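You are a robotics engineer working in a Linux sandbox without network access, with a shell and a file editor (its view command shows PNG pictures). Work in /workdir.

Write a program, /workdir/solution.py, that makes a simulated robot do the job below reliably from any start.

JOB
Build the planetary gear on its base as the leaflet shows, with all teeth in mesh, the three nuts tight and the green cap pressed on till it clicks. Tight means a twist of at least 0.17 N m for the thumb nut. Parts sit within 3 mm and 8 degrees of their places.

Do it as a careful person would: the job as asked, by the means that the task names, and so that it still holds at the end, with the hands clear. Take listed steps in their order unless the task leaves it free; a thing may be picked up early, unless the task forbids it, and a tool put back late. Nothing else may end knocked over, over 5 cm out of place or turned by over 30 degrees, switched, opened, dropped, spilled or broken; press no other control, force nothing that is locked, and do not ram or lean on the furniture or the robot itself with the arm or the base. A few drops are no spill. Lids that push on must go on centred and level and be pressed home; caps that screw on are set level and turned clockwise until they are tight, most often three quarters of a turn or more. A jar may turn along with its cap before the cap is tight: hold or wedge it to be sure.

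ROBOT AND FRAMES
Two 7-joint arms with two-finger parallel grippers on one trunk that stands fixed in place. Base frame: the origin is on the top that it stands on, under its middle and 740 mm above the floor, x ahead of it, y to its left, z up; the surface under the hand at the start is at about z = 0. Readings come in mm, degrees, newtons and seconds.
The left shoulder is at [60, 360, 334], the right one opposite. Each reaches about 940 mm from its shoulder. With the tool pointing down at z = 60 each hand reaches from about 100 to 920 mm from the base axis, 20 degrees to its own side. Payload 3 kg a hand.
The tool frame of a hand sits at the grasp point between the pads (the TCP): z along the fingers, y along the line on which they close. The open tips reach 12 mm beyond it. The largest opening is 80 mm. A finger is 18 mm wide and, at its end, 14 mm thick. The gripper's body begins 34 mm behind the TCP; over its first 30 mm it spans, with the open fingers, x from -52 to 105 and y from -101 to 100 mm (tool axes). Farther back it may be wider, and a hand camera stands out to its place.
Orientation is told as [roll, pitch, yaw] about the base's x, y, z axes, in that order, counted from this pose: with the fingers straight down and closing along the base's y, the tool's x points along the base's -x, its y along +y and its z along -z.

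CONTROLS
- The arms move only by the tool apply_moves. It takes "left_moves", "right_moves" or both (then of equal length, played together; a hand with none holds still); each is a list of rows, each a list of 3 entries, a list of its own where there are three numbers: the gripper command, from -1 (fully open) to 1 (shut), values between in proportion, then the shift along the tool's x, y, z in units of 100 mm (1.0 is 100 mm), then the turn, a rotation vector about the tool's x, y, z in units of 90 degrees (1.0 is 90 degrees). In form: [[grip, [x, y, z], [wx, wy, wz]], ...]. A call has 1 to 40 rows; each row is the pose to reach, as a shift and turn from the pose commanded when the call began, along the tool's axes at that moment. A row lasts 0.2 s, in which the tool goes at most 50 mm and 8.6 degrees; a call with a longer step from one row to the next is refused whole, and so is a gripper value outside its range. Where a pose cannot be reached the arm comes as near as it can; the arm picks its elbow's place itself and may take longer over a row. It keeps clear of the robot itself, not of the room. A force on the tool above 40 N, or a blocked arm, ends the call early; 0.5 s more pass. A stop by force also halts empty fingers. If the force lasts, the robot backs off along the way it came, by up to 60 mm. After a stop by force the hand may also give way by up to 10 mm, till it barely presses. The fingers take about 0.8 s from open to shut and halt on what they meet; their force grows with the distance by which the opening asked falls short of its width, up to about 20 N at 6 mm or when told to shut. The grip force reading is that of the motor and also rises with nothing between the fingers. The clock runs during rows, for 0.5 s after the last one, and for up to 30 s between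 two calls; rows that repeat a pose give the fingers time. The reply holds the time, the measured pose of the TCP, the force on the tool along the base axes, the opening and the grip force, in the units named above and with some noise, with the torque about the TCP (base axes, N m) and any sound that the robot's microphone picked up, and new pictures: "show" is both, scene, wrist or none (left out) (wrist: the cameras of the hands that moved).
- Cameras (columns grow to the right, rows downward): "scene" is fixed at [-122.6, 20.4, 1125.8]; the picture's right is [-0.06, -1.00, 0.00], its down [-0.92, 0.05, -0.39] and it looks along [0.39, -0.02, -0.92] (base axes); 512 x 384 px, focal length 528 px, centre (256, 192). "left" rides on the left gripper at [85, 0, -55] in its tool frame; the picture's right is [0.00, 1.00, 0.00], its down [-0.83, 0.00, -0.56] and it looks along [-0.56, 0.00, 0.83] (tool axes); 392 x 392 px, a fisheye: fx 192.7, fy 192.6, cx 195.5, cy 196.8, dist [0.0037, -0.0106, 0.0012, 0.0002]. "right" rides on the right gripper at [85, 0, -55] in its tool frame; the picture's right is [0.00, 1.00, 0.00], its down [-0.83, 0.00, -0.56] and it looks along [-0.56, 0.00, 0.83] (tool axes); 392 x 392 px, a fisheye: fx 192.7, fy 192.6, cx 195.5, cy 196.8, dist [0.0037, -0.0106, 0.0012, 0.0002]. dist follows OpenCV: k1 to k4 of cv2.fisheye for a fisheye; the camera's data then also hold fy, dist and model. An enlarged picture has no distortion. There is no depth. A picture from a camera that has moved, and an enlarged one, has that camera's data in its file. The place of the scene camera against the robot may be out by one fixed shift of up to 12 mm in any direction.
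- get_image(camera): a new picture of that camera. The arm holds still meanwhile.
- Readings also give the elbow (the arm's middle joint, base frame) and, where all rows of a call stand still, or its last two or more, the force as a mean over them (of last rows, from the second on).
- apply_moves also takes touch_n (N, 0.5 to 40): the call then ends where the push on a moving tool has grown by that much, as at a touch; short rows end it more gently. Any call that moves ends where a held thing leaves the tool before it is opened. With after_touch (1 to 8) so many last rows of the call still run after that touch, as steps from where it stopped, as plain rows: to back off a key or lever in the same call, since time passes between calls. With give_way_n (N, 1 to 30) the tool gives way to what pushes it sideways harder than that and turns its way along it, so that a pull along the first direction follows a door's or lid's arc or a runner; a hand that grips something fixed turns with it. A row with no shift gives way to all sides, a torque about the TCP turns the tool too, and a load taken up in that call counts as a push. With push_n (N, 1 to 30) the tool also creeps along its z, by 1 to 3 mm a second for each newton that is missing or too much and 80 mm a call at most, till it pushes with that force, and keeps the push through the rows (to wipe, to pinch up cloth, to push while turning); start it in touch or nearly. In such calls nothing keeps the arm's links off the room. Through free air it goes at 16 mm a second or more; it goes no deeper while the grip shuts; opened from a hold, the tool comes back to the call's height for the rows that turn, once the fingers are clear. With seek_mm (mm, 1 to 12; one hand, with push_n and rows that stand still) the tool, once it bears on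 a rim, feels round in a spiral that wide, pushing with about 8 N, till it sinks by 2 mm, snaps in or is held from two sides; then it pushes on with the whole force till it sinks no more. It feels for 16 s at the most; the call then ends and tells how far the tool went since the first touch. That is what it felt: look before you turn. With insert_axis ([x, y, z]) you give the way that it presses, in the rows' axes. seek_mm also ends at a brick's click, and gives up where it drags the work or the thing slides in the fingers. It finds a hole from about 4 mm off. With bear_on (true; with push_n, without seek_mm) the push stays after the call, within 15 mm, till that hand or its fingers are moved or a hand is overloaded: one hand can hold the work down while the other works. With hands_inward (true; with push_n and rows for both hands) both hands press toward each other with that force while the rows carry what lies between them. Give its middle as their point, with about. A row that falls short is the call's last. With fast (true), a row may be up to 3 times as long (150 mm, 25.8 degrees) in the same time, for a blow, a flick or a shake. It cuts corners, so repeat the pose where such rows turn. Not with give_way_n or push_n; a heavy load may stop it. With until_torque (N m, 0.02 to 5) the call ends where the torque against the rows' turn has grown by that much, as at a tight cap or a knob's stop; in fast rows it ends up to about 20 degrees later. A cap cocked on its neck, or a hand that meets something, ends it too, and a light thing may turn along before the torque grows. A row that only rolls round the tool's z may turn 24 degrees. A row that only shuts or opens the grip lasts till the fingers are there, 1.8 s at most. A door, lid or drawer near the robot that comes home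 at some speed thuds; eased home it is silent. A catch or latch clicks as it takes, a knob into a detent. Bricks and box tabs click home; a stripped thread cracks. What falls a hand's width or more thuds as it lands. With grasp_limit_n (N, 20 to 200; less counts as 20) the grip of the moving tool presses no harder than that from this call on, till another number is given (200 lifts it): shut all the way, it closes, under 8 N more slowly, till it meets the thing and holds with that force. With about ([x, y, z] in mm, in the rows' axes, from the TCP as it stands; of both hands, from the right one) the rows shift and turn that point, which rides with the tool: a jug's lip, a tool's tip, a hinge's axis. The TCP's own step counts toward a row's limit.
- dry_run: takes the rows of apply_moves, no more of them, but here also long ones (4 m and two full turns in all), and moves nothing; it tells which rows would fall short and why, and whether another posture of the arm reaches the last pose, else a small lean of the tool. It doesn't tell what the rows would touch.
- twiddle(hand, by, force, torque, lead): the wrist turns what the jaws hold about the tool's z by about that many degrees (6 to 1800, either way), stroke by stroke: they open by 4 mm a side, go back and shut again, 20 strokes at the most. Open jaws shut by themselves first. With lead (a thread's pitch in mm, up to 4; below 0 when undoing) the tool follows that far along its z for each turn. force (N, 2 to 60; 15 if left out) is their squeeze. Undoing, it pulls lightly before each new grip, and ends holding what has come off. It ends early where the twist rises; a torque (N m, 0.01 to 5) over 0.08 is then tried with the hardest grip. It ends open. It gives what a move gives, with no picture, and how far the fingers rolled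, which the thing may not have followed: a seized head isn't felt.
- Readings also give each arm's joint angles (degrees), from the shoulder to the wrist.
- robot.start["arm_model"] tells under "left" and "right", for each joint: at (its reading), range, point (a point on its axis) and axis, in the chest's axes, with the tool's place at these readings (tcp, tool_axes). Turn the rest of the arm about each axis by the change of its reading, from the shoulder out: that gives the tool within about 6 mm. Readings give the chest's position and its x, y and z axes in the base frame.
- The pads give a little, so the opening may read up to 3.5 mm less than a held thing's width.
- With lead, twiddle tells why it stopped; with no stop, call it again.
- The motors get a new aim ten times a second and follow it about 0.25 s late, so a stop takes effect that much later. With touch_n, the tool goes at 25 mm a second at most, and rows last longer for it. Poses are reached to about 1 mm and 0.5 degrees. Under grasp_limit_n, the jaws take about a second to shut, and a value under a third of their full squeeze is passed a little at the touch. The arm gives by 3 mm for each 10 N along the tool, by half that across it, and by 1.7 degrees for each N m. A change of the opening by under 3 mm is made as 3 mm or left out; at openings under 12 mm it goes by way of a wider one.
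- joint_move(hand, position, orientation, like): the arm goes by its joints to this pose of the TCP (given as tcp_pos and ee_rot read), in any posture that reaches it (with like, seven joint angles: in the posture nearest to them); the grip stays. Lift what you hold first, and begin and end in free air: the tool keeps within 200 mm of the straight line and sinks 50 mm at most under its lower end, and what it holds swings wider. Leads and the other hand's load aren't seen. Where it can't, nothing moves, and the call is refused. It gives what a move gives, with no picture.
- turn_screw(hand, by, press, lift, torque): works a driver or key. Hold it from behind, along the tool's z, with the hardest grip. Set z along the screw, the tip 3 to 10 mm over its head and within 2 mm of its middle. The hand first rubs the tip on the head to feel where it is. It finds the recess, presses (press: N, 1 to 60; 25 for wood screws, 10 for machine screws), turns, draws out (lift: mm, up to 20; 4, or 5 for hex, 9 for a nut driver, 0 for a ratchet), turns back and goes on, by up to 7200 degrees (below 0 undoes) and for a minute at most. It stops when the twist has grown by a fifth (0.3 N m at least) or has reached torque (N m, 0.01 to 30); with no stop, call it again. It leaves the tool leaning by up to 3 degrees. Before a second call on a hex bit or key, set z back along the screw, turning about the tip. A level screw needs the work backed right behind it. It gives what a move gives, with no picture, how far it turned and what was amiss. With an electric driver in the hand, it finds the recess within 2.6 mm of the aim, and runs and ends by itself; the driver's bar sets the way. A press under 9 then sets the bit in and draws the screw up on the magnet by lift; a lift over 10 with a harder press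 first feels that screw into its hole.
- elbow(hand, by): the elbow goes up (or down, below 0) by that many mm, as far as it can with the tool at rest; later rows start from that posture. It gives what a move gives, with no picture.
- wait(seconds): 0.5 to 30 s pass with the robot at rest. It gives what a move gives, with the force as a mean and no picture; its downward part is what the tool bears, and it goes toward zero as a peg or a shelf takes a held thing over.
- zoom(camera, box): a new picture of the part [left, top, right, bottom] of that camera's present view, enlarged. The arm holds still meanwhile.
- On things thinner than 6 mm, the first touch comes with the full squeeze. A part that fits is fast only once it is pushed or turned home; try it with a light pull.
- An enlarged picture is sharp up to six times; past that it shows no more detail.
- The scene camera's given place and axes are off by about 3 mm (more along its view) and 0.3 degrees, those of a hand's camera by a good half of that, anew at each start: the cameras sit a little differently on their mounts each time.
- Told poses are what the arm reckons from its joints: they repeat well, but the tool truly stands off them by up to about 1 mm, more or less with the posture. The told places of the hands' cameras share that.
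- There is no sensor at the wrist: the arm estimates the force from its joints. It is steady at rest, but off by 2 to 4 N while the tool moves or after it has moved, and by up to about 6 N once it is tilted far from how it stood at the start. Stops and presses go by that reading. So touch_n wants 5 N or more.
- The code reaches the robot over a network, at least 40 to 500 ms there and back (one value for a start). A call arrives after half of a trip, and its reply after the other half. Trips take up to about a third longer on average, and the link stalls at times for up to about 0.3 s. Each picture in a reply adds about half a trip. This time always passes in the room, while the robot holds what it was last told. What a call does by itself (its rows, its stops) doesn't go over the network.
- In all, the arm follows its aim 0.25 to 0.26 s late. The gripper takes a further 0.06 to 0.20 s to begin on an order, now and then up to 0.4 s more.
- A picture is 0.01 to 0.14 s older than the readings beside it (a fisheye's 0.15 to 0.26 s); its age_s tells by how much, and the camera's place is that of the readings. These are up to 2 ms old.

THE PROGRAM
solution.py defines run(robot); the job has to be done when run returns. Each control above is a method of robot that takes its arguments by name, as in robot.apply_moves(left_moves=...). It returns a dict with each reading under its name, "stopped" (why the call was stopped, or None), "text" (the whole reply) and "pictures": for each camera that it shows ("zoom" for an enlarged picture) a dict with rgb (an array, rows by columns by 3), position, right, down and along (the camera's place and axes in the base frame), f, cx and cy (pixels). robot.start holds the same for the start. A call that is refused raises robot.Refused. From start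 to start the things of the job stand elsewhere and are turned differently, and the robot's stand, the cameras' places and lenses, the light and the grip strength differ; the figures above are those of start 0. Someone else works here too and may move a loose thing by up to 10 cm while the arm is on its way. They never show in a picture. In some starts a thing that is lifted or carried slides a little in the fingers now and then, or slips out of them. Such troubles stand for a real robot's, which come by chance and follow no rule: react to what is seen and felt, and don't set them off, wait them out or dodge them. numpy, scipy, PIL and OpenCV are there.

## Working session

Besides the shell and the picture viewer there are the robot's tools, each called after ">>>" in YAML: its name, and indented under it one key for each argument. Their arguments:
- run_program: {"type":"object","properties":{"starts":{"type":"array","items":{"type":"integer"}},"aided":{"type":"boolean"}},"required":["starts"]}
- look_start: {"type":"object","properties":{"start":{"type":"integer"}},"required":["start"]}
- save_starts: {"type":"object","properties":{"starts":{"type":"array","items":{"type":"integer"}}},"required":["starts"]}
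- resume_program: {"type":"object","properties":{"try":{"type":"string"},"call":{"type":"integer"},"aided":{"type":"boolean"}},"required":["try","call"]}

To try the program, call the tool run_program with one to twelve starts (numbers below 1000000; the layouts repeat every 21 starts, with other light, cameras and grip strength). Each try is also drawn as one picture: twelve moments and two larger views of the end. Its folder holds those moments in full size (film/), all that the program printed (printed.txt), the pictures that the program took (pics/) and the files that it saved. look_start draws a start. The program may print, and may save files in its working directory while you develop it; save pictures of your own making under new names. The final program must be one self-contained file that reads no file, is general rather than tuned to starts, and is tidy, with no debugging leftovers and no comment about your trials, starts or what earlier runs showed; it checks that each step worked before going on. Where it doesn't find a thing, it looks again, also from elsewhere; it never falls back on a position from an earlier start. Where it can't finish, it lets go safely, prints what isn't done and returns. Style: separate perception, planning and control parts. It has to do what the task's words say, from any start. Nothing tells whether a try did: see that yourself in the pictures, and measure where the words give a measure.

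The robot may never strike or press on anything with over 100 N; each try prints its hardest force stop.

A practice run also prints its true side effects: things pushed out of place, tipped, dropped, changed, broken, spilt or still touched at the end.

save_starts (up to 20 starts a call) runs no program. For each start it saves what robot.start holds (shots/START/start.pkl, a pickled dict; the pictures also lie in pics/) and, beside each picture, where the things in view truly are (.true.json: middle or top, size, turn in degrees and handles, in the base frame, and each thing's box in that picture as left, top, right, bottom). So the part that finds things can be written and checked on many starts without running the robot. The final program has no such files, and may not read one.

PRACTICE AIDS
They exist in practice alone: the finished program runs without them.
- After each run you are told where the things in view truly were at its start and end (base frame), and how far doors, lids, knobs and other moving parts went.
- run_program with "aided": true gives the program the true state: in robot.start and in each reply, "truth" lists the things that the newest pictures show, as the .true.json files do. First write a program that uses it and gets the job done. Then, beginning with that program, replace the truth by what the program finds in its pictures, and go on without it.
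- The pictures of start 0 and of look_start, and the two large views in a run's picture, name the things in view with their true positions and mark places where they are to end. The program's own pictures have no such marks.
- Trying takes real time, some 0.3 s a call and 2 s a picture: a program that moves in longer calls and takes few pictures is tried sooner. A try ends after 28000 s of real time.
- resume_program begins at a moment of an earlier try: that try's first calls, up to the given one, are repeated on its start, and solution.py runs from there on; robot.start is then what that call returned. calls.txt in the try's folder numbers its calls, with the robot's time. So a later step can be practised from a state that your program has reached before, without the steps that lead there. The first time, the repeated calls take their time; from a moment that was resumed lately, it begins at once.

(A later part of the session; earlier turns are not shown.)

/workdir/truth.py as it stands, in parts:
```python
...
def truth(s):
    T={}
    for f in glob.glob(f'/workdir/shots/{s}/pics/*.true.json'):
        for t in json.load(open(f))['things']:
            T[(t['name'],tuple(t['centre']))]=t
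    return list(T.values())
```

View /workdir/pics/m1.png

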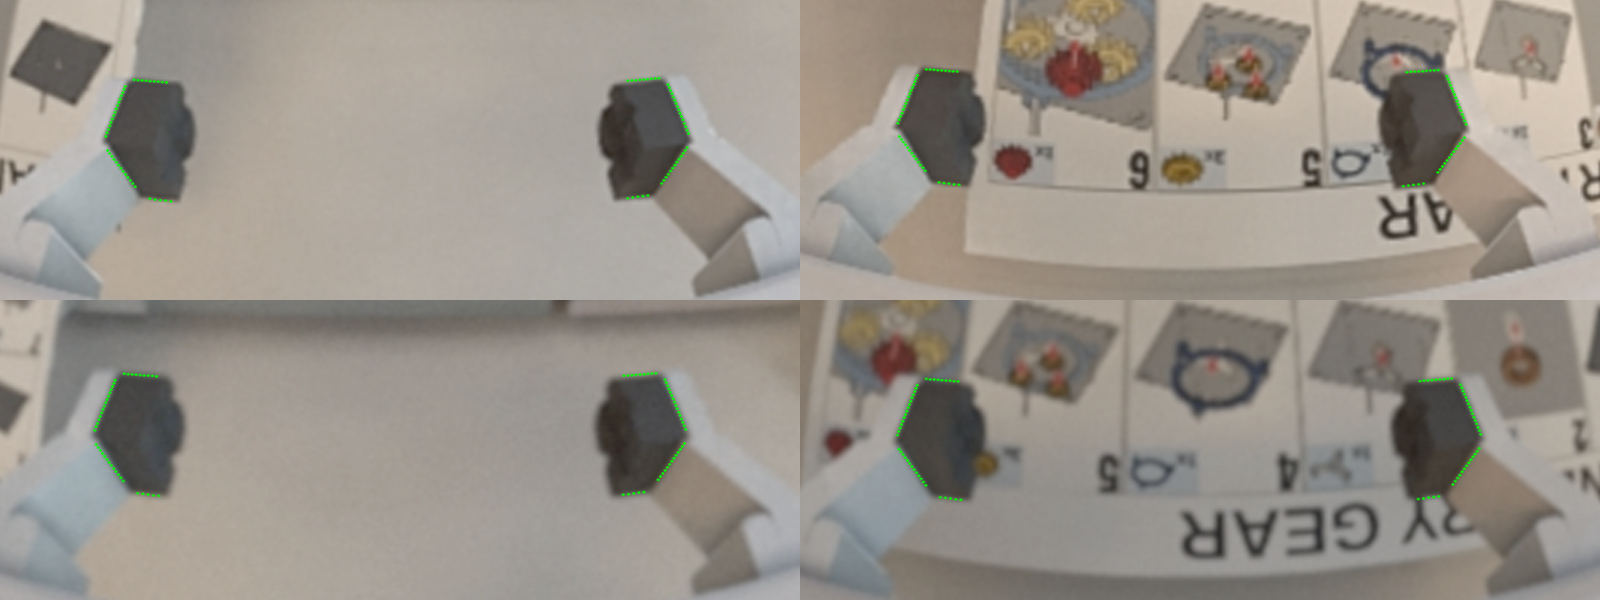

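```bash
cd /workdir; ls; ls dev; cat dev/p0_head.py dev/p1_geom.py dev/p1b_parts.py
```

```text
dev
pics
runs
shots
solution.py
start0
truth.py
X0.pkl
b2.py
bundle.py
cal.py
cal_shapes.py
e1.py
e2.py
e3.py
e4.py
e5.py
env.py
f1.py
f2.py
lib0.py
p0_head.py
p1_geom.py
p1b_parts.py
p2_view.py
tools.py
"""Builds the two-stage planetary gear of the leaflet with two arms.

Parts: geometry (models of the parts and of the hand), perception (finding the
parts and fitting their models to the hand cameras' pictures), planning (where
each part belongs, how to hold it), control (moving the arms), and the job.
Lengths are in mm, angles in degrees, forces in N.
"""
import itertools
import math
from functools import cached_property

import cv2
import numpy as np
from scipy.spatial.transform import Rotation


# =============================================================================
# Geometry
# =============================================================================

def rotation(vector):
    return Rotation.from_rotvec(vector, degrees=True).as_matrix()


def about_z(angle):
    return rotation([0.0, 0.0, angle])


def polar(radius, angle):
    return radius * np.array([math.cos(math.radians(angle)), math.sin(math.radians(angle)), 0.0])


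def wrap(angle, period=360.0):
    return (angle + period / 2) % period - period / 2


def norm(vector):
    return float(np.linalg.norm(vector))


class Pose:
    """A rigid placement: rotation matrix R and position p."""

    def __init__(self, R, p):
        self.R, self.p = np.array(R, float), np.array(p, float)

    @staticmethod
    def upright(p, yaw=0.0):
        return Pose(about_z(yaw), p)

    def __matmul__(self, other):
        return Pose(self.R @ other.R, self.R @ other.p + self.p)

    def inverse(self):
        return Pose(self.R.T, -self.R.T @ self.p)

    def apply(self, points):
        return np.asarray(points, float) @ self.R.T + self.p

    def shifted(self, shift):
        return Pose(self.R, self.p + shift)

    def raised(self, height):
        return self.shifted([0.0, 0.0, height])

    def turned(self, angle, centre=None):
        """Turned about the vertical through centre (default: its own position)."""
        centre = self.p if centre is None else centre
        return Pose(about_z(angle) @ self.R, centre + about_z(angle) @ (self.p - centre))

    @property
    def yaw(self):
        return math.degrees(math.atan2(self.R[1, 0] - self.R[0, 1], self.R[0, 0] + self.R[1, 1]))

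    @property
    def tilt(self):
        return math.degrees(math.acos(np.clip(self.R[2, 2], -1, 1)))


def circle(radius, centre=(0.0, 0.0), count=None):
    count = count or 4 * max(6, round(radius * 1.1))
    angles = np.arange(count) * 2 * np.pi / count
    return np.stack([np.cos(angles), np.sin(angles)], 1) * radius + np.asarray(centre)[:2]


def repeated(points, count):
    """The points, then their copies turned about the origin."""
    return np.vstack([np.asarray(points, float) @ about_z(360 * k / count)[:2, :2].T for k in range(count)])


def hexagon(across_flats):
    return repeated([[across_flats / 2, across_flats / math.sqrt(12)]], 6)


def rectangle(x0, x1, y0, y1):
    return np.array([[x0, y0], [x1, y0], [x1, y1], [x0, y1]], float)


def toothed(flank, count):
    """Gear outline with a tooth on the x axis; flank lists (radius, half width) from root to tip."""
    return repeated([(r, -w) for r, w in flank] + [(r, w) for r, w in flank[::-1]], count)


class Prism:
    """Upright prism from z0 to z1; the outline and the holes run counter-clockwise."""

    CELL = 0.2

    def __init__(self, outline, z0, z1, holes=(), seen=True):
        self.loops = [outline] + [hole[::-1] for hole in holes]
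        self.z0, self.z1, self.seen = z0, z1, seen
        self.corner = outline.min(0) - 2 * self.CELL
        self.mask = np.zeros(np.ceil(np.ptp(outline, axis=0) / self.CELL).astype(int)[::-1] + 5, np.uint8)
        cv2.fillPoly(self.mask, [np.round((loop - self.corner) / self.CELL * 16).astype(np.int32)
                                 for loop in self.loops], 1, shift=4)
        self.middle = (outline.min(0) + outline.max(0)) / 2
        self.reach = np.linalg.norm(outline - self.middle, axis=1).max()

    def covers(self, xy):
        cell = np.round((xy - self.corner) / self.CELL).astype(int)
        rows, columns = self.mask.shape
        return self.mask[np.clip(cell[..., 1], 0, rows - 1), np.clip(cell[..., 0], 0, columns - 1)] > 0

    def contains(self, points):
        return self.covers(points[:, :2]) & (points[:, 2] > self.z0) & (points[:, 2] < self.z1)

    def hides(self, points, eye):
        """Which of the points this prism hides from the eye."""
        rays = eye - points
        rise = np.where(np.abs(rays[:, 2]) < 1e-6, 1e-6, rays[:, 2])
        ends = np.sort(np.clip((np.array([[self.z0], [self.z1]]) - points[:, 2]) / rise, 0, 1), axis=0)
        first, last = (points[:, :2] + rays[:, :2] * end[:, None] for end in ends)
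        lengths = np.linalg.norm(last - first, axis=1)
        near = (ends[1] > ends[0]) & (np.linalg.norm((first + last) / 2 - self.middle, axis=1)
                                      < self.reach + lengths / 2)
        hidden = np.zeros(len(points), bool)
        if near.any():
            steps = np.linspace(0, 1, int(np.clip(lengths[near].max() / 0.8, 3, 60)))[:, None, None]
            hidden[near] = self.covers(first[near] + (last - first)[near] * steps).any(0)
        return hidden


class Shape:
    """A solid made of prisms, with sample points along its edges."""

    GAP = 0.45

    def __init__(self, prisms, spacing=1.5):
        self.prisms, self.spacing = prisms, spacing
        rims = [self._rim(prism, loop, top) for prism in prisms if prism.seen
                for loop in prism.loops for top in (True, False)]
        self.rims = np.concatenate(rims, axis=1) if rims else np.zeros((3, 0, 3))

    def contains(self, points):
        return np.any([prism.contains(points) for prism in self.prisms], axis=0)

    def _rim(self, prism, loop, top):
        """Points, tangents and probes (points just outside) along one level edge."""
        sides = np.roll(loop, -1, axis=0) - loop
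        lengths = np.linalg.norm(sides, axis=1)
        counts = np.maximum(np.round(lengths / self.spacing), 1).astype(int)
        side = np.repeat(np.arange(len(loop)), counts)
        along = np.concatenate([(np.arange(n) + 0.5) / n for n in counts])[:, None]
        points = np.c_[loop[side] + sides[side] * along, np.full(len(side), prism.z1 if top else prism.z0)]
        tangents = np.c_[sides[side] / lengths[side, None], np.zeros(len(side))]
        outside = points + np.cross(tangents, [0, 0, self.GAP])
        up = np.array([0, 0, self.GAP if top else -self.GAP])
        real = ~self.contains(outside - up) & ~self.contains(outside + up)
        return np.array([points, tangents, outside + up * top])[:, real]

    def edges(self, eye):
        """The rims, and the upright edges that are outlines as seen from the eye."""
        found = [self.rims]
        for prism in self.prisms:
            for loop in prism.loops if prism.seen and prism.z1 - prism.z0 > 2 * self.spacing else ():
                sides = np.roll(loop, -1, axis=0) - loop
                normals = sides[:, ::-1] * [1, -1] / np.linalg.norm(sides, axis=1)[:, None]
                facing = ((eye[:2] - loop) * normals).sum(1) > 0
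                before = np.roll(normals, 1, axis=0)
                turning = (facing != np.roll(facing, 1)) & ((before * sides).sum(1) < 0)
                outward = (normals + before)[turning]
                outward *= self.GAP / np.linalg.norm(outward, axis=1)[:, None]
                heights = np.arange(prism.z0 + self.spacing, prism.z1 - self.spacing / 2, self.spacing)
                points = np.c_[np.tile(loop[turning], (len(heights), 1)), np.repeat(heights, turning.sum())]
                probes = points + np.c_[np.tile(outward, (len(heights), 1)), np.zeros(len(points))]
                upright = np.array([points, np.tile([0.0, 0.0, 1.0], (len(points), 1)), probes])
                found.append(upright[:, ~self.contains(probes)])
        return np.concatenate(found, axis=1)


class Body:
    """A shape at a pose."""

    def __init__(self, shape, pose):
        self.shape, self.pose = shape, pose

    def hides(self, points, eye):
        inverse = self.pose.inverse()
        points, eye = inverse.apply(points), inverse.apply(eye)
        hidden = np.zeros(len(points), bool)
        for prism in self.shape.prisms:
            hidden |= prism.hides(points, eye)
        return hidden


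def thrice(make):
    return [make(angle) for angle in (0, 120, 240)]


# Every part stands on z = 0 of its own frame, with a tooth, arm, lug or flat on its x axis.
PIN_CIRCLE, POST_CIRCLE = 36.0, 74.0
PLATE_TOP, POST_TOP, STAGE_HEIGHT = 12.0, 87.5, 25.0
GEAR_OUTLINE = toothed([(14.45, 2.05), (17.4, 2.3), (20.35, 0.95)], 12)


def carrier_outline():
    corner = [(39 + 6 * math.sin(a), -2 - 6 * math.cos(a)) for a in np.linspace(0, np.pi / 2, 5)]
    hub = [polar(14.1, angle)[:2] for angle in np.linspace(34.6, 85.4, 6)]
    return repeated(corner + [(x, -y) for x, y in corner[::-1]] + hub, 3)


def lug(angle, height):
    centre = polar(POST_CIRCLE, angle)
    return Prism(circle(9.5, centre), 0.2, height, [circle(3.55, centre)])


SHAPES = {
    "base": Shape([Prism(rectangle(-80.2, 97.8, -89.9, 89.9), 0.0, PLATE_TOP), Prism(circle(6.8), PLATE_TOP, 26.0)]
                  + thrice(lambda a: Prism(circle(2.9, polar(POST_CIRCLE, a), 12), PLATE_TOP, POST_TOP - 0.5))
                  + [Prism(circle(5.2, (x, y), 16), PLATE_TOP, 14.5) for x in (-68, 86) for y in (-78, 78)], 2.5),
    "bush": Shape([Prism(circle(14.0), 0.1, 8.7, [circle(7.8)])]),
    "carrier": Shape([Prism(carrier_outline(), 0.0, 5.0, [hexagon(15.5)])]
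                     + thrice(lambda a: Prism(circle(4.0, polar(PIN_CIRCLE, a)), 5.0, 20.8))),
    "ring": Shape([Prism(circle(66.1, count=144), 15.1, 24.8,
                         [toothed([(52.05, 3.35), (57.1, 1.8)], 36) @ about_z(5)[:2, :2].T])]
                  + thrice(lambda a: lug(a, 24.7)), 2.5),
    "planet": Shape([Prism(GEAR_OUTLINE, 1.15, 9.9), Prism(circle(9.0), 9.9, 17.6, [circle(4.35)])]),
    "sun": Shape([Prism(GEAR_OUTLINE, 1.15, 9.9), Prism(circle(11.85), 9.9, 19.7), Prism(hexagon(14.8), 19.7, 25.1)]),
    "bridge": Shape([Prism(circle(22.05), 10.7, 15.3, [circle(14.2)])]
                    + thrice(lambda a: Prism(rectangle(17, 68, -8.05, 8.05) @ about_z(a)[:2, :2].T, 10.6, 15.3))
                    + thrice(lambda a: lug(a, 15.3)), 2.0),
    "nut": Shape([Prism(circle(12.1), 3.5, 12.7, [circle(4.0)]), Prism(circle(7.5), 0.0, 3.5, [circle(4.0)])]),
    "wheel": Shape([Prism(circle(25.9), 16.2, 27.7, [circle(8.0)]), Prism(circle(13.7), 0.0, 16.2)]),
    "cap": Shape([Prism(circle(10.6), 8.0, 16.1), Prism(circle(7.2), 0.2, 8.0)]),
}
COUNT = {"bush": 1, "carrier": 2, "ring": 2, "planet": 6, "sun": 2, "bridge": 1, "nut": 3, "wheel": 1, "cap": 1}
PERIOD = {"carrier": 120, "ring": 120, "bridge": 120, "planet": 30, "sun": 60}    # the others look round


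class Part(Body):
    def __init__(self, kind, pose):
        super().__init__(SHAPES[kind], pose)
        self.kind = kind


# The hand, in its tool frame (z along the fingers).
TIP = 12.0
DOWN = np.diag([-1.0, 1.0, -1.0])


def hand_boxes(opening):
    """Boxes (x0, x1, y0, y1, lowest z) that enclose the hand; each runs on up to the wrist."""
    half = opening / 2
    boxes = [(-20, 20, -102, 102, -34), (-52, -26, -17, 17, -38), (70, 106, -12, 12, -44),
             (20, 72, -5, 5, -66), (-55, 55, -55, 55, -98)]
    for side in (-1, 1):
        boxes += [(-9, 9, *sorted((side * half, side * (half + 14.5))), TIP),
                  (-12, 12, *sorted((side * half, side * (half + 27))), -8)]
    return np.array(boxes, float)


def finger_body(tool, opening):
    """The fingers and the palm, as things that block the hand camera's view."""
    half = opening / 2
    prisms = [Prism(rectangle(-20, 20, -102, 102), -60, -32, seen=False)]
    for side in (-1, 1):
        prisms += [Prism(rectangle(-10, 10, *sorted((side * (half - 0.7), side * (half + 15)))), -10, TIP, seen=False),
                   Prism(rectangle(-13, 13, *sorted((side * (half + 1), side * (half + 28)))), -32, -3, seen=False)]
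    return Body(Shape(prisms), tool)


class PadOutline:
    """The edges of the wide open pads that the hand camera sees, as (y, z) ends in the plane x = 9."""

    SEGMENTS = [((49.3, 8.0), (49.3, -3.5)), ((48.0, -6.3), (41.0, -12.5)),
                ((41.5, 9.7), (48.0, 9.7)), ((34.5, -14.3), (38.0, -14.3))]
    prisms = ()

    def edges(self, eye):
        points, tangents = [], []
        for (first, last), side in itertools.product(self.SEGMENTS, (-1, 1)):
            first, last = (np.array([9.0, side * y, z]) for y, z in (first, last))
            count = round(norm(last - first) / 0.7)
            points.append(np.linspace(first, last, count))
            tangents.append(np.tile((last - first) / norm(last - first), (count, 1)))
        return np.array([np.vstack(points), np.vstack(tangents), np.vstack(points)])
```

```bash
cd /workdir; cat dev/p2_view.py dev/env.py dev/lib0.py; cat truth.py
```

```text
# =============================================================================
# Perception: pictures and model fitting
# =============================================================================

class View:
    """A picture with its camera: pose (columns: right, down, along) and lens."""

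    BINS = 12
    OPPONENTS = np.array([[0.33, 0.33, 0.33], [0.7, -0.7, 0.0], [0.35, 0.35, -0.7]], np.float32)

    def __init__(self, picture, pose):
        self.rgb, self.pose = picture["rgb"], pose
        self.focal = np.array([picture["f"], picture.get("fy", picture["f"])])
        self.centre = np.array([picture["cx"], picture["cy"]]) - 0.5
        self.distortion = picture["dist"] if picture.get("model") == "fisheye" else None
        self.valid = picture.get("valid")

    def project(self, points):
        local = (np.asarray(points, float) - self.pose.p) @ self.pose.R
        if self.distortion is None:
            return self.centre + self.focal * local[..., :2] / np.maximum(local[..., 2:], 1e-3)
        radius = np.maximum(np.linalg.norm(local[..., :2], axis=-1, keepdims=True), 1e-9)
        angle = np.arctan2(radius, local[..., 2:])
        bent = angle * (1 + sum(k * angle ** (2 * n + 2) for n, k in enumerate(self.distortion)))
        return self.centre + self.focal * local[..., :2] * bent / radius

    def shows(self, pixels, margin=3):
        size = np.array(self.rgb.shape[1::-1])
        inside = ((pixels >= margin) & (pixels <= size - 1 - margin)).all(-1)
        if self.valid is not None:
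            cells = np.clip(np.round(pixels), 0, size - 1).astype(int)
            inside &= self.valid[cells[..., 1], cells[..., 0]]
        return inside

    def scale(self, point):
        """Pixels per mm around a point."""
        pixels = self.project(point + np.vstack([np.zeros(3), np.eye(3)]))
        return norm(pixels[1:] - pixels[0]) / math.sqrt(2)

    @cached_property
    def gradients(self):
        image = cv2.GaussianBlur(np.sqrt(self.rgb.astype(np.float32) + 25) @ self.OPPONENTS.T, (0, 0), 0.9)
        return [cv2.Scharr(image, cv2.CV_32F, *order, scale=25 / 32) for order in ((1, 0), (0, 1))]

    @cached_property
    def faint(self):
        """Edge strength that just stands out from the picture's grain."""
        gx, gy = self.gradients
        strength = np.sqrt((gx ** 2 + gy ** 2).sum(-1))
        return 1.0 + 2.5 * float(np.percentile(strength[strength > 0], 30))

    def edge_maps(self, slack):
        """For each direction, how surely such an edge lies within slack pixels (0 to 1)."""
        gx, gy = self.gradients
        total = (gx ** 2 + gy ** 2).sum(-1) + 1e-6
        maps = []
        for angle in np.arange(self.BINS) * np.pi / self.BINS:
            across = ((gx * math.cos(angle) + gy * math.sin(angle)) ** 2).sum(-1)
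            strength = np.sqrt(across) * (across / total) ** 3
            sure = strength / (strength + 2 * self.faint)
            if slack > 0.7:
                size = 2 * round(slack) + 1
                sure = (sure + cv2.dilate(sure, cv2.getStructuringElement(cv2.MORPH_ELLIPSE, (size, size)))) / 2
            maps.append(np.pad(sure[1:-1, 1:-1], 1))
        return np.array(maps)

    def edge_strength(self, pixels, normals):
        """Strength of the picture's edges across the normals, at pixels (rows) x (columns) x 2."""
        grid = pixels.astype(np.float32)
        gx, gy = (cv2.remap(g, grid[..., 0], grid[..., 1], cv2.INTER_CUBIC) for g in self.gradients)
        across = ((gx * normals[:, None, :1] + gy * normals[:, None, 1:]) ** 2).sum(-1)
        return np.sqrt(across) * across / ((gx ** 2 + gy ** 2).sum(-1) + 1e-6)

    def trace(self, points, tangents):
        """Pixels of edge points, and the edges' normals in the picture."""
        pixels = self.project(points)
        along = self.project(points + 0.1 * tangents) - pixels
        return pixels, along[:, ::-1] * [1, -1] / np.maximum(np.linalg.norm(along, axis=1), 1e-9)[:, None]


def visible_edges(view, body, others=()):
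    """Points and tangents, in the body's frame, of the edges that the view shows."""
    eye = view.pose.p
    points, tangents, probes = body.shape.edges(body.pose.inverse().apply(eye))
    probes = body.pose.apply(probes)
    rays = (probes - eye) / np.linalg.norm(probes - eye, axis=1)[:, None]
    seen = view.shows(view.project(probes)) & (np.abs((rays * (tangents @ body.pose.R.T)).sum(1)) < 0.96)
    for blocker in [body] + [other for other in others if other is not body]:
        seen[seen] = ~blocker.hides(probes[seen], eye)
    return points[seen], tangents[seen]


def edge_offsets(view, pixels, normals, reach):
    """For each pixel, the offset along its normal to the likeliest edge, and that edge's strength."""
    offsets = np.arange(-math.ceil(2 * reach) - 1, math.ceil(2 * reach) + 2) / 2
    strength = view.edge_strength(pixels[:, None] + normals[:, None] * offsets[:, None], normals)
    before, middle, after = strength[:, :-2], strength[:, 1:-1], strength[:, 2:]
    merit = np.sqrt(middle) * ((middle >= before) & (middle > after)) * np.exp(-(offsets[1:-1] / reach) ** 2)
    best = np.arange(len(pixels)), merit.argmax(1)
    fraction = (before - after)[best] / np.minimum(2 * (before - 2 * middle + after)[best], -1e-6)
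    return offsets[1:-1][best[1]] + np.clip(fraction, -0.5, 0.5) / 2, middle[best] * (merit[best] > 0)


def search(view, bodies, others, shifts, turns, slack):
    """Moves the bodies together by that turn (about the first one) and shift at which their edges
    fall best on the picture's. slack (mm) is how far an edge may be off. Returns the score, 0 to 1."""
    starts = [body.pose for body in bodies]
    centre = starts[0].p
    maps = view.edge_maps(slack * view.scale(centre))
    best = (0.0, starts)
    for turn in turns:
        poses = [Pose(turn @ start.R, centre + turn @ (start.p - centre)) for start in starts]
        for body, pose in zip(bodies, poses):
            body.pose = pose
        edges = [visible_edges(view, body, list(bodies) + list(others)) for body in bodies]
        points = np.vstack([pose.apply(p) for pose, (p, _) in zip(poses, edges)])
        tangents = np.vstack([t @ pose.R.T for pose, (_, t) in zip(poses, edges)])
        if len(points) < 12:
            continue
        every = slice(None, None, 1 + len(points) // 500)
        pixels, normals = view.trace(points[every], tangents[every])
        bins = np.round(np.arctan2(normals[:, 1], normals[:, 0]) / np.pi * view.BINS).astype(int) % view.BINS
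        slopes = np.stack([view.project(points[every] + step) - pixels for step in np.eye(3)]).reshape(3, -1)
        cells = np.round(pixels + (shifts @ slopes).reshape(len(shifts), -1, 2)).astype(int)
        cells = np.clip(cells, 0, np.array(maps.shape[:0:-1]) - 1)
        scores = maps[bins, cells[..., 1], cells[..., 0]].mean(1)
        if scores.max() > best[0]:
            best = (float(scores.max()), [pose.shifted(shifts[scores.argmax()]) for pose in poses])
    for body, pose in zip(bodies, best[1]):
        body.pose = pose
    return best[0]


def grid(step, *spans):
    """Shifts on a grid; each span is a vector, covered in both directions."""
    axes = [np.outer(np.linspace(-1, 1, 2 * math.ceil(norm(span) / step) + 1), span) for span in spans]
    return np.array([sum(parts) for parts in itertools.product(*axes)])


def turns_about(axis, span, step):
    return [rotation(np.asarray(axis) * angle) for angle in np.arange(-span, span + step / 2, step)]


class Freedom:
    """A small motion that some bodies may have made together, away from where they are expected.
    spread: standard deviations of the shifts along and the turns about the frame's axes."""

    def __init__(self, bodies, spread, frame):
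        self.bodies, self.frame = bodies, frame
        self.spread = np.maximum(np.array(spread, float), 1e-3)
        self.amount = np.zeros(6)

    def slopes(self, points):
        """Motion of the points for each unit of the six amounts."""
        axes = self.frame.R.T[:, None]
        return np.concatenate([np.broadcast_to(axes, (3, len(points), 3)),
                               np.cross(axes, points - self.frame.p) * np.pi / 180])

    def advance(self, step):
        self.amount += step
        motion = self.frame @ Pose(rotation(step[3:]), step[:3]) @ self.frame.inverse()
        for body in self.bodies:
            body.pose = motion @ body.pose
        self.frame = self.frame.shifted(self.frame.R @ step[:3])


def refine(view, freedoms, others=(), reaches=(1.6, 1.2, 0.9, 0.7, 0.5, 0.5, 0.5)):
    """Fits the bodies of the freedoms to the picture's edges, looking within reaches (mm) of them.
    Returns, for each body, the share of its visible edges that the picture bears out."""
    bodies = list({id(body): body for freedom in freedoms for body in freedom.bodies}.values())
    prior = np.concatenate([freedom.spread ** -2 for freedom in freedoms])
    support = {}
    for stage, reach in enumerate(reaches):
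        if stage % 3 == 0:
            edges = [visible_edges(view, body, bodies + list(others)) for body in bodies]
        matrix = np.diag(prior)
        pull = -prior * np.concatenate([freedom.amount for freedom in freedoms])
        for body, (points, tangents) in zip(bodies, edges):
            support[body] = 0.0
            if len(points) < 8:
                continue
            points = body.pose.apply(points)
            pixels, normals = view.trace(points, tangents @ body.pose.R.T)
            scale = view.scale(points.mean(0))
            window = max(reach * scale, 1.0 + reach)
            offsets, strength = edge_offsets(view, pixels, normals, window)
            noise = max(0.3, 0.1 * scale) * math.sqrt(max(1.0, len(points) / 80))
            weights = (np.clip(strength / view.faint - 0.5, 0, 3) / 3
                       / (1 + (offsets / (0.6 * window)) ** 2) ** 2 / noise ** 2)
            gain = np.stack([((view.project(points + 0.1 * step) - pixels) * normals).sum(1) * 10
                             for step in np.eye(3)], 1)
            slopes = np.concatenate([(freedom.slopes(points) * gain).sum(-1) * (body in freedom.bodies)
                                     for freedom in freedoms])
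            matrix += slopes * weights @ slopes.T
            pull += slopes @ (weights * offsets)
            support[body] = float(np.mean((strength > view.faint) & (np.abs(offsets) < max(0.9, 0.4 * scale))))
        for freedom, step in zip(freedoms, np.linalg.solve(matrix, pull).reshape(-1, 6)):
            freedom.advance(step)
    return support
import os,pickle,glob,time,sys
for f in sorted(glob.glob('/workdir/dev/p[0-9]*.py')): exec(compile(open(f).read(),f,'exec'))
from PIL import Image
def sheet(ims,cols,name='m1'):
    h=max(i.shape[0] for i in ims); w=max(i.shape[1] for i in ims)
    rows=-(-len(ims)//cols); S=np.zeros((rows*h,cols*w,3),np.uint8)
    for k,i in enumerate(ims): S[k//cols*h:k//cols*h+i.shape[0],k%cols*w:k%cols*w+i.shape[1]]=i if i.ndim==3 else i[...,None]
    Image.fromarray(S).save(f'/workdir/pics/{name}.png')
def campose(p):
    M=np.array([p['right'],p['down'],p['along']]).T; u,_,v=np.linalg.svd(M); return Pose(u@v,p['position'])
def overlay(v,items,k=2,gamma=.7):
    im=cv2.resize((255*(v.rgb/255.)**gamma).astype(np.uint8),None,fx=k,fy=k,interpolation=cv2.INTER_CUBIC)
    for px,col in items:
        for x,y in px: cv2.circle(im,(int(((x+.5)*k-.5)*8),int(((y+.5)*k-.5)*8)),6,col,-1,cv2.LINE_AA,3)
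    return im
def draw(v,bodies,others=(),k=1,cols=((0,255,0),(255,0,255),(0,255,255))):
    return overlay(v,[(v.project(b.pose.apply(visible_edges(v,b,list(bodies)+list(others))[0])),cols[i%len(cols)]) for i,b in enumerate(bodies)],k)
np.set_printoptions(precision=2,suppress=True,linewidth=150)
import numpy as np, pickle, math
from scipy.spatial.transform import Rotation as Rot
R0=np.diag([-1.,1.,-1.])
def rpy2R(rpy): return Rot.from_euler('xyz',rpy,degrees=True).as_matrix()@R0
def down(yaw,pitch=0,roll=0): return rpy2R([roll,pitch,yaw])
def project(pic,P):
    d=np.asarray(P,float)-pic['position']
    x,y,z=d@pic['right'],d@pic['down'],d@pic['along']
    if pic.get('model')=='fisheye':
        r=np.hypot(x,y); th=np.arctan2(r,z); k=pic['dist']
        td=th*(1+k[0]*th**2+k[1]*th**4+k[2]*th**6+k[3]*th**8)
        s=td/np.maximum(r,1e-9)
        return np.stack([pic['cx']+pic['f']*x*s,pic['cy']+pic['fy']*y*s],-1)
    return np.stack([pic['cx']+pic['f']*x/z,pic['cy']+pic['f']*y/z],-1)
class Arm:
    def __init__(s,robot,side):
        s.robot,s.side=robot,side; s.grip=-1.; s.take(robot.start); s.p,s.R=s.mp.copy(),s.mR.copy()
        s.cam=robot.start['pictures'].get(side)
    def take(s,r):
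        s.r=r; s.mp=np.array(r[s.side+'_tcp_pos']); s.mR=rpy2R(r[s.side+'_ee_rot'])
    def rows(s,poses,**kw):
        rows=[[float(g),[float(v) for v in s.R.T@(p-s.p)/100],[float(v) for v in Rot.from_matrix(s.R.T@R).as_rotvec(degrees=True)/90]] for g,p,R in poses]
        r=s.robot.apply_moves(**{s.side+'_moves':rows},**kw); s.take(r)
        s.grip=poses[-1][0]
        if r['stopped']: s.p,s.R=s.mp.copy(),s.mR.copy()
        else: s.p,s.R=poses[-1][1].copy(),poses[-1][2].copy()
        return r
    def goto(s,p,R=None,grip=None,step=40,turn=8,**kw):
        p=np.array(p,float); R=s.R if R is None else R; grip=s.grip if grip is None else grip
        w=Rot.from_matrix(R@s.R.T).as_rotvec()
        n=max(1,math.ceil(np.linalg.norm(p-s.p)/step),math.ceil(np.degrees(np.linalg.norm(w))/turn))
        poses=[(grip,s.p+(p-s.p)*k/n,Rot.from_rotvec(w*k/n).as_matrix()@s.R) for k in range(1,n+1)]
        for i in range(0,n,40):
            r=s.rows(poses[i:i+40],**kw)
            if r['stopped']: break
        return r
    def campic(s):
        c=dict(s.cam)
        c['position']=s.mp+s.mR@np.array([85,0,-55.]); c['right']=s.mR@np.array([0,1,0.]); c['down']=s.mR@np.array([-.8267,0,-.5626]); c['along']=s.mR@np.array([-.5626,0,.8267])
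        return c
    def zoomat(s,P,rad):
        c=s.campic(); u=project(c,P); h=max(33,rad/np.linalg.norm(P-c['position'])*c['f'])
        box=[int(max(0,u[0]-h)),int(max(0,u[1]-h)),int(min(392,u[0]+h)),int(min(392,u[1]+h))]
        r=s.robot.zoom(camera=s.side,box=box)
        return r['pictures']['zoom']
import json,glob,pickle
def truth(s):
    T={}
    for f in glob.glob(f'/workdir/shots/{s}/pics/*.true.json'):
        for t in json.load(open(f))['things']:
            T[(t['name'],tuple(t['centre']))]=t
    return list(T.values())
```

```bash
cd /workdir; cat dev/e5.py dev/f2.py; ls runs; ls runs/007_start0 runs/006_start1; cat start0/pics/000_left.json; python3 -c "
from truth import *
for t in truth(0): print(t)
"
```

```text
import time
def lean(yaw,l): return Rot.from_euler('z',yaw,degrees=True).as_matrix()@down(0,l)
def short(t):
    for a,b in ((' hand would fall short',''),('another posture of the arm reaches the last pose','OTHER'),('no clear posture reaches the last pose from here','NONE'),('the arm would meet ',''),('(1 is at the shoulder)',''),('it does with the tool turned by',''),('degrees about the base axes',''),('every row is in reach','ok'),('short by ',''),(' degrees','')): t=t.replace(a,b)
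    return t
def run(robot):
    L,R=Arm(robot,'left'),Arm(robot,'right')
    shots={}
    R.goto([430,-300,330],lean(0,20)); r=L.goto([430,300,330],lean(0,20)); print(r['left_joint angles'])
    shots['survey_left']=robot.get_image(camera='left')['pictures']['left']
    def dry(A,poses):
        rows=[[-1,[float(v) for v in A.R.T@(np.array(p)-A.p)/100],[float(v) for v in Rot.from_matrix(A.R.T@R).as_rotvec(degrees=True)/90]] for p,R in poses]
        return short(robot.dry_run(**{A.side+'_moves':rows})['text'])
    R.goto([430,-360,150],lean(0,0))
    for ang in (0,45):
      u=np.array([np.cos(np.radians(ang)),np.sin(np.radians(ang)),0]); o=np.array([60,-360,0.])
      for d,ls in ((115,(40,50,60)),(140,(30,40,50)),(180,(20,30,40)),(230,(0,15,30)),(260,(0,)),(280,(0,))):
        for l in ls:
            Rr=lean(ang,l); P=o+u*d+[0,0,18]
            print(ang,d,l,dry(R,[(o+u*360+[0,0,120],Rr),(P-Rr[:,2]*70,Rr),(P,Rr),(P+[0,0,35],Rr),(o+u*330+[0,0,53],Rr),(o+u*330+[0,0,18],Rr)]))
    for d in (250,270,285,300):
        for yaw in (0,60,-60,120,-120):
            P=o+[d,0,25]; Rr=lean(yaw,0)
            print('vert',d,yaw,dry(R,[(o+[360,0,120],Rr),(P+[0,0,90],Rr),(P,Rr),(P+[0,0,90],Rr)]))
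    R.goto([450,-200,100],lean(0,0))
    for P in ([400,-200,100],[400,-200,60],[400,-220,60],[400,-220,70]):
        P=np.array(P,float); R.goto(P); print('goto',(R.mp-P).round(2),R.r['right_ee_rot'])
        r=robot.wait(seconds=.5); R.take(r); print(' wait',(R.mp-P).round(2),R.r['right_ee_rot'])
        for k in range(3):
            R.goto(R.p+P-R.mp,down(0)@R.mR.T@R.R); print('  fix',(R.mp-P).round(2),R.r['right_ee_rot'],R.r['time'])
    R.goto([380,-220,40],grip=1.); 
    r=R.goto([380,-220,5],step=5,touch_n=5); print(r['stopped'],R.mp,r['right_ft_force'],r['time'],r['right_opening'])
    r=R.goto(R.p); print(R.mp,r['right_ft_force'],r['time'])
    for k in range(6):
        r=R.goto(R.p+[0,0,.5]); print(R.p,R.mp,r['right_ft_force'],r['time'])
    R.goto([400,-220,80])
    for g in (-.5,0,.5,.6,-1): r=R.goto(R.p,grip=g); print(g,r['right_opening'],r['time'])
    pickle.dump(shots,open('shots.pkl','wb'))
exec(open('/workdir/dev/env.py').read())
M=[];pics=[]
for s in range(20):
    st=pickle.load(open(f'/workdir/shots/{s}/start.pkl','rb'))
    for side in ('left','right'):
        T=Pose(Rotation.from_euler('xyz',st[side+'_ee_rot'],degrees=True).as_matrix()@DOWN,st[side+'_tcp_pos'])
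        m=T.inverse()@campose(st['pictures'][side]); M.append(np.r_[m.p,m.R[:,2]*100,m.R[:,0]*100]); pics.append((s,side,st['pictures'][side]))
print(np.mean(M,0),np.std(M,0))
a=np.arctan2(-np.mean(M,0)[3],np.mean(M,0)[5]); print(np.degrees(a))
MOUNT=Pose(np.array([[0,1,0],[-np.cos(a),0,-np.sin(a)],[-np.sin(a),0,np.cos(a)]]).T,[85,0,-55])
for s in (1,5,9,12):
    d=pickle.load(open(f'/workdir/runs/006_start{s}/shots.pkl','rb'))
    pics+=[(s,k,d[k]) for k in ('survey_left','fingers_left','survey_right','fingers_right')]
out=[];res=[];ims=[]
for s,side,p in pics:
    v=View(p,MOUNT); b=Body(PadOutline(),Pose(np.eye(3),[0,0,0]))
    sc=search(v,[b],[],grid(.7,[4,0,0],[0,4,0],[0,0,4]),[np.eye(3)],.4)
    su=refine(v,[Freedom([b],[3,3,3,.01,.01,.01],b.pose)],reaches=(1,.8,.6,.6))
    out.append(b.pose.p)
    P,t=visible_edges(v,b); u,n=v.trace(b.pose.apply(P),t); off,stg=edge_offsets(v,u,n,2); 
    res.append(off/((v.project(b.pose.apply(P+np.cross(t,[1,0,0])*.1))-u)*n).sum(1)*.1*np.sign(P[:,1]))
    if s in(0,1,5,9,12): print(s,side,round(sc,2),round(su[b],2),b.pose.p)
    if len(ims)<4 and s in (0,9): ims.append(overlay(v,[(u,(0,255,0))],3)[660:960,200:1000])
out=np.array(out); print(out[:40].mean(0),out[:40].std(0),out[:40:2].mean(0),out[1:40:2].mean(0)); print(np.median(res[:40],0)); sheet(ims,2)
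002_start0
003_start0
004_start0
005_start0
006_start1
006_start12
006_start5
006_start9
007_start0
runs/006_start1:
calls.txt
film
film.png
pics
printed.txt
shots.pkl
solution.py

runs/007_start0:
calls.txt
film
film.png
pics
printed.txt
shots.pkl
solution.py
{"position": [441.5, 322.9, 367.2], "right": [-0.0001, 1.0, -0.0008], "down": [0.8264, 0.0006, 0.563], "along": [0.563, -0.0005, -0.8264], "f": 192.7, "cx": 195.5, "cy": 196.8, "fy": 192.6, "dist": [0.0037, -0.0106, 0.0012, 0.0002], "model": "fisheye", "age_s": 0.2}{'name': 'bronze bush', 'centre': [520.0, 245.0, 5.0], 'size': [28.0, 28.0, 9.0], 'yaw': -76.0, 'tilt': 0, 'foot_top_z': [0.0, 9.0], 'box': [148, 116, 164, 132]}
{'name': 'planet carrier', 'centre': [364.0, 198.0, 11.0], 'size': [81.0, 72.0, 22.0], 'yaw': -100.0, 'tilt': 0, 'foot_top_z': [0.0, 22.0], 'box': [102, 27, 154, 73]}
{'name': 'ring gear', 'centre': [167.0, 72.0, 13.0], 'size': [147.0, 150.0, 25.0], 'yaw': -74.0, 'tilt': 0, 'foot_top_z': [0.0, 25.0], 'box': [65, -1, 87, 14]}
{'name': 'planet gear', 'centre': [198.0, 263.0, 9.0], 'size': [41.0, 41.0, 18.0], 'yaw': -69.0, 'tilt': 0, 'foot_top_z': [0.0, 18.0]}
{'name': 'planet gear', 'centre': [266.0, 252.0, 9.0], 'size': [41.0, 41.0, 18.0], 'yaw': -71.0, 'tilt': 0, 'foot_top_z': [0.0, 18.0], 'box': [142, -11, 172, 11]}
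{'name': 'planet gear', 'centre': [219.0, 375.0, 9.0], 'size': [41.0, 41.0, 18.0], 'yaw': -57.0, 'tilt': 0, 'foot_top_z': [0.0, 18.0], 'box': [216, -19, 240, -10]}
{'name': 'sun gear', 'centre': [439.0, 293.0, 12.0], 'size': [41.0, 41.0, 25.0], 'yaw': -75.0, 'tilt': 0, 'foot_top_z': [0.0, 25.0], 'box': [168, 70, 192, 93]}
{'name': 'planet carrier', 'centre': [424.0, -122.0, 11.0], 'size': [81.0, 72.0, 22.0], 'yaw': -111.0, 'tilt': 0, 'foot_top_z': [0.0, 22.0], 'box': [3, 87, 37, 133]}
{'name': 'ring gear', 'centre': [224.0, -143.0, 13.0], 'size': [147.0, 150.0, 25.0], 'yaw': -72.0, 'tilt': 0, 'foot_top_z': [0.0, 25.0], 'box': [6, 51, 20, 68]}
{'name': 'planet gear', 'centre': [208.0, -276.0, 9.0], 'size': [41.0, 41.0, 18.0], 'yaw': -103.0, 'tilt': 0, 'foot_top_z': [0.0, 18.0]}
{'name': 'planet gear', 'centre': [295.0, -282.0, 9.0], 'size': [41.0, 41.0, 18.0], 'yaw': -87.0, 'tilt': 0, 'foot_top_z': [0.0, 18.0]}
{'name': 'planet gear', 'centre': [176.0, -376.0, 9.0], 'size': [41.0, 41.0, 18.0], 'yaw': -89.0, 'tilt': 0, 'foot_top_z': [0.0, 18.0]}
{'name': 'sun gear', 'centre': [456.0, -478.0, 12.0], 'size': [41.0, 41.0, 25.0], 'yaw': -72.0, 'tilt': 0, 'foot_top_z': [0.0, 25.0]}
{'name': 'top bridge', 'centre': [450.0, -344.0, 8.0], 'size': [147.0, 130.0, 16.0], 'yaw': -89.0, 'tilt': 0, 'foot_top_z': [0.0, 16.0], 'box': [-18, 105, 1, 156]}
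{'name': 'white handwheel', 'centre': [466.0, 369.0, 14.0], 'size': [52.0, 52.0, 28.0], 'yaw': -68.0, 'tilt': 0, 'foot_top_z': [0.0, 28.0], 'box': [209, 81, 242, 113]}
{'name': 'thumb nut', 'centre': [426.0, 85.0, 7.0], 'size': [25.0, 25.0, 13.0], 'yaw': -125.0, 'tilt': 0, 'foot_top_z': [0.0, 13.0], 'box': [69, 81, 85, 98]}
```

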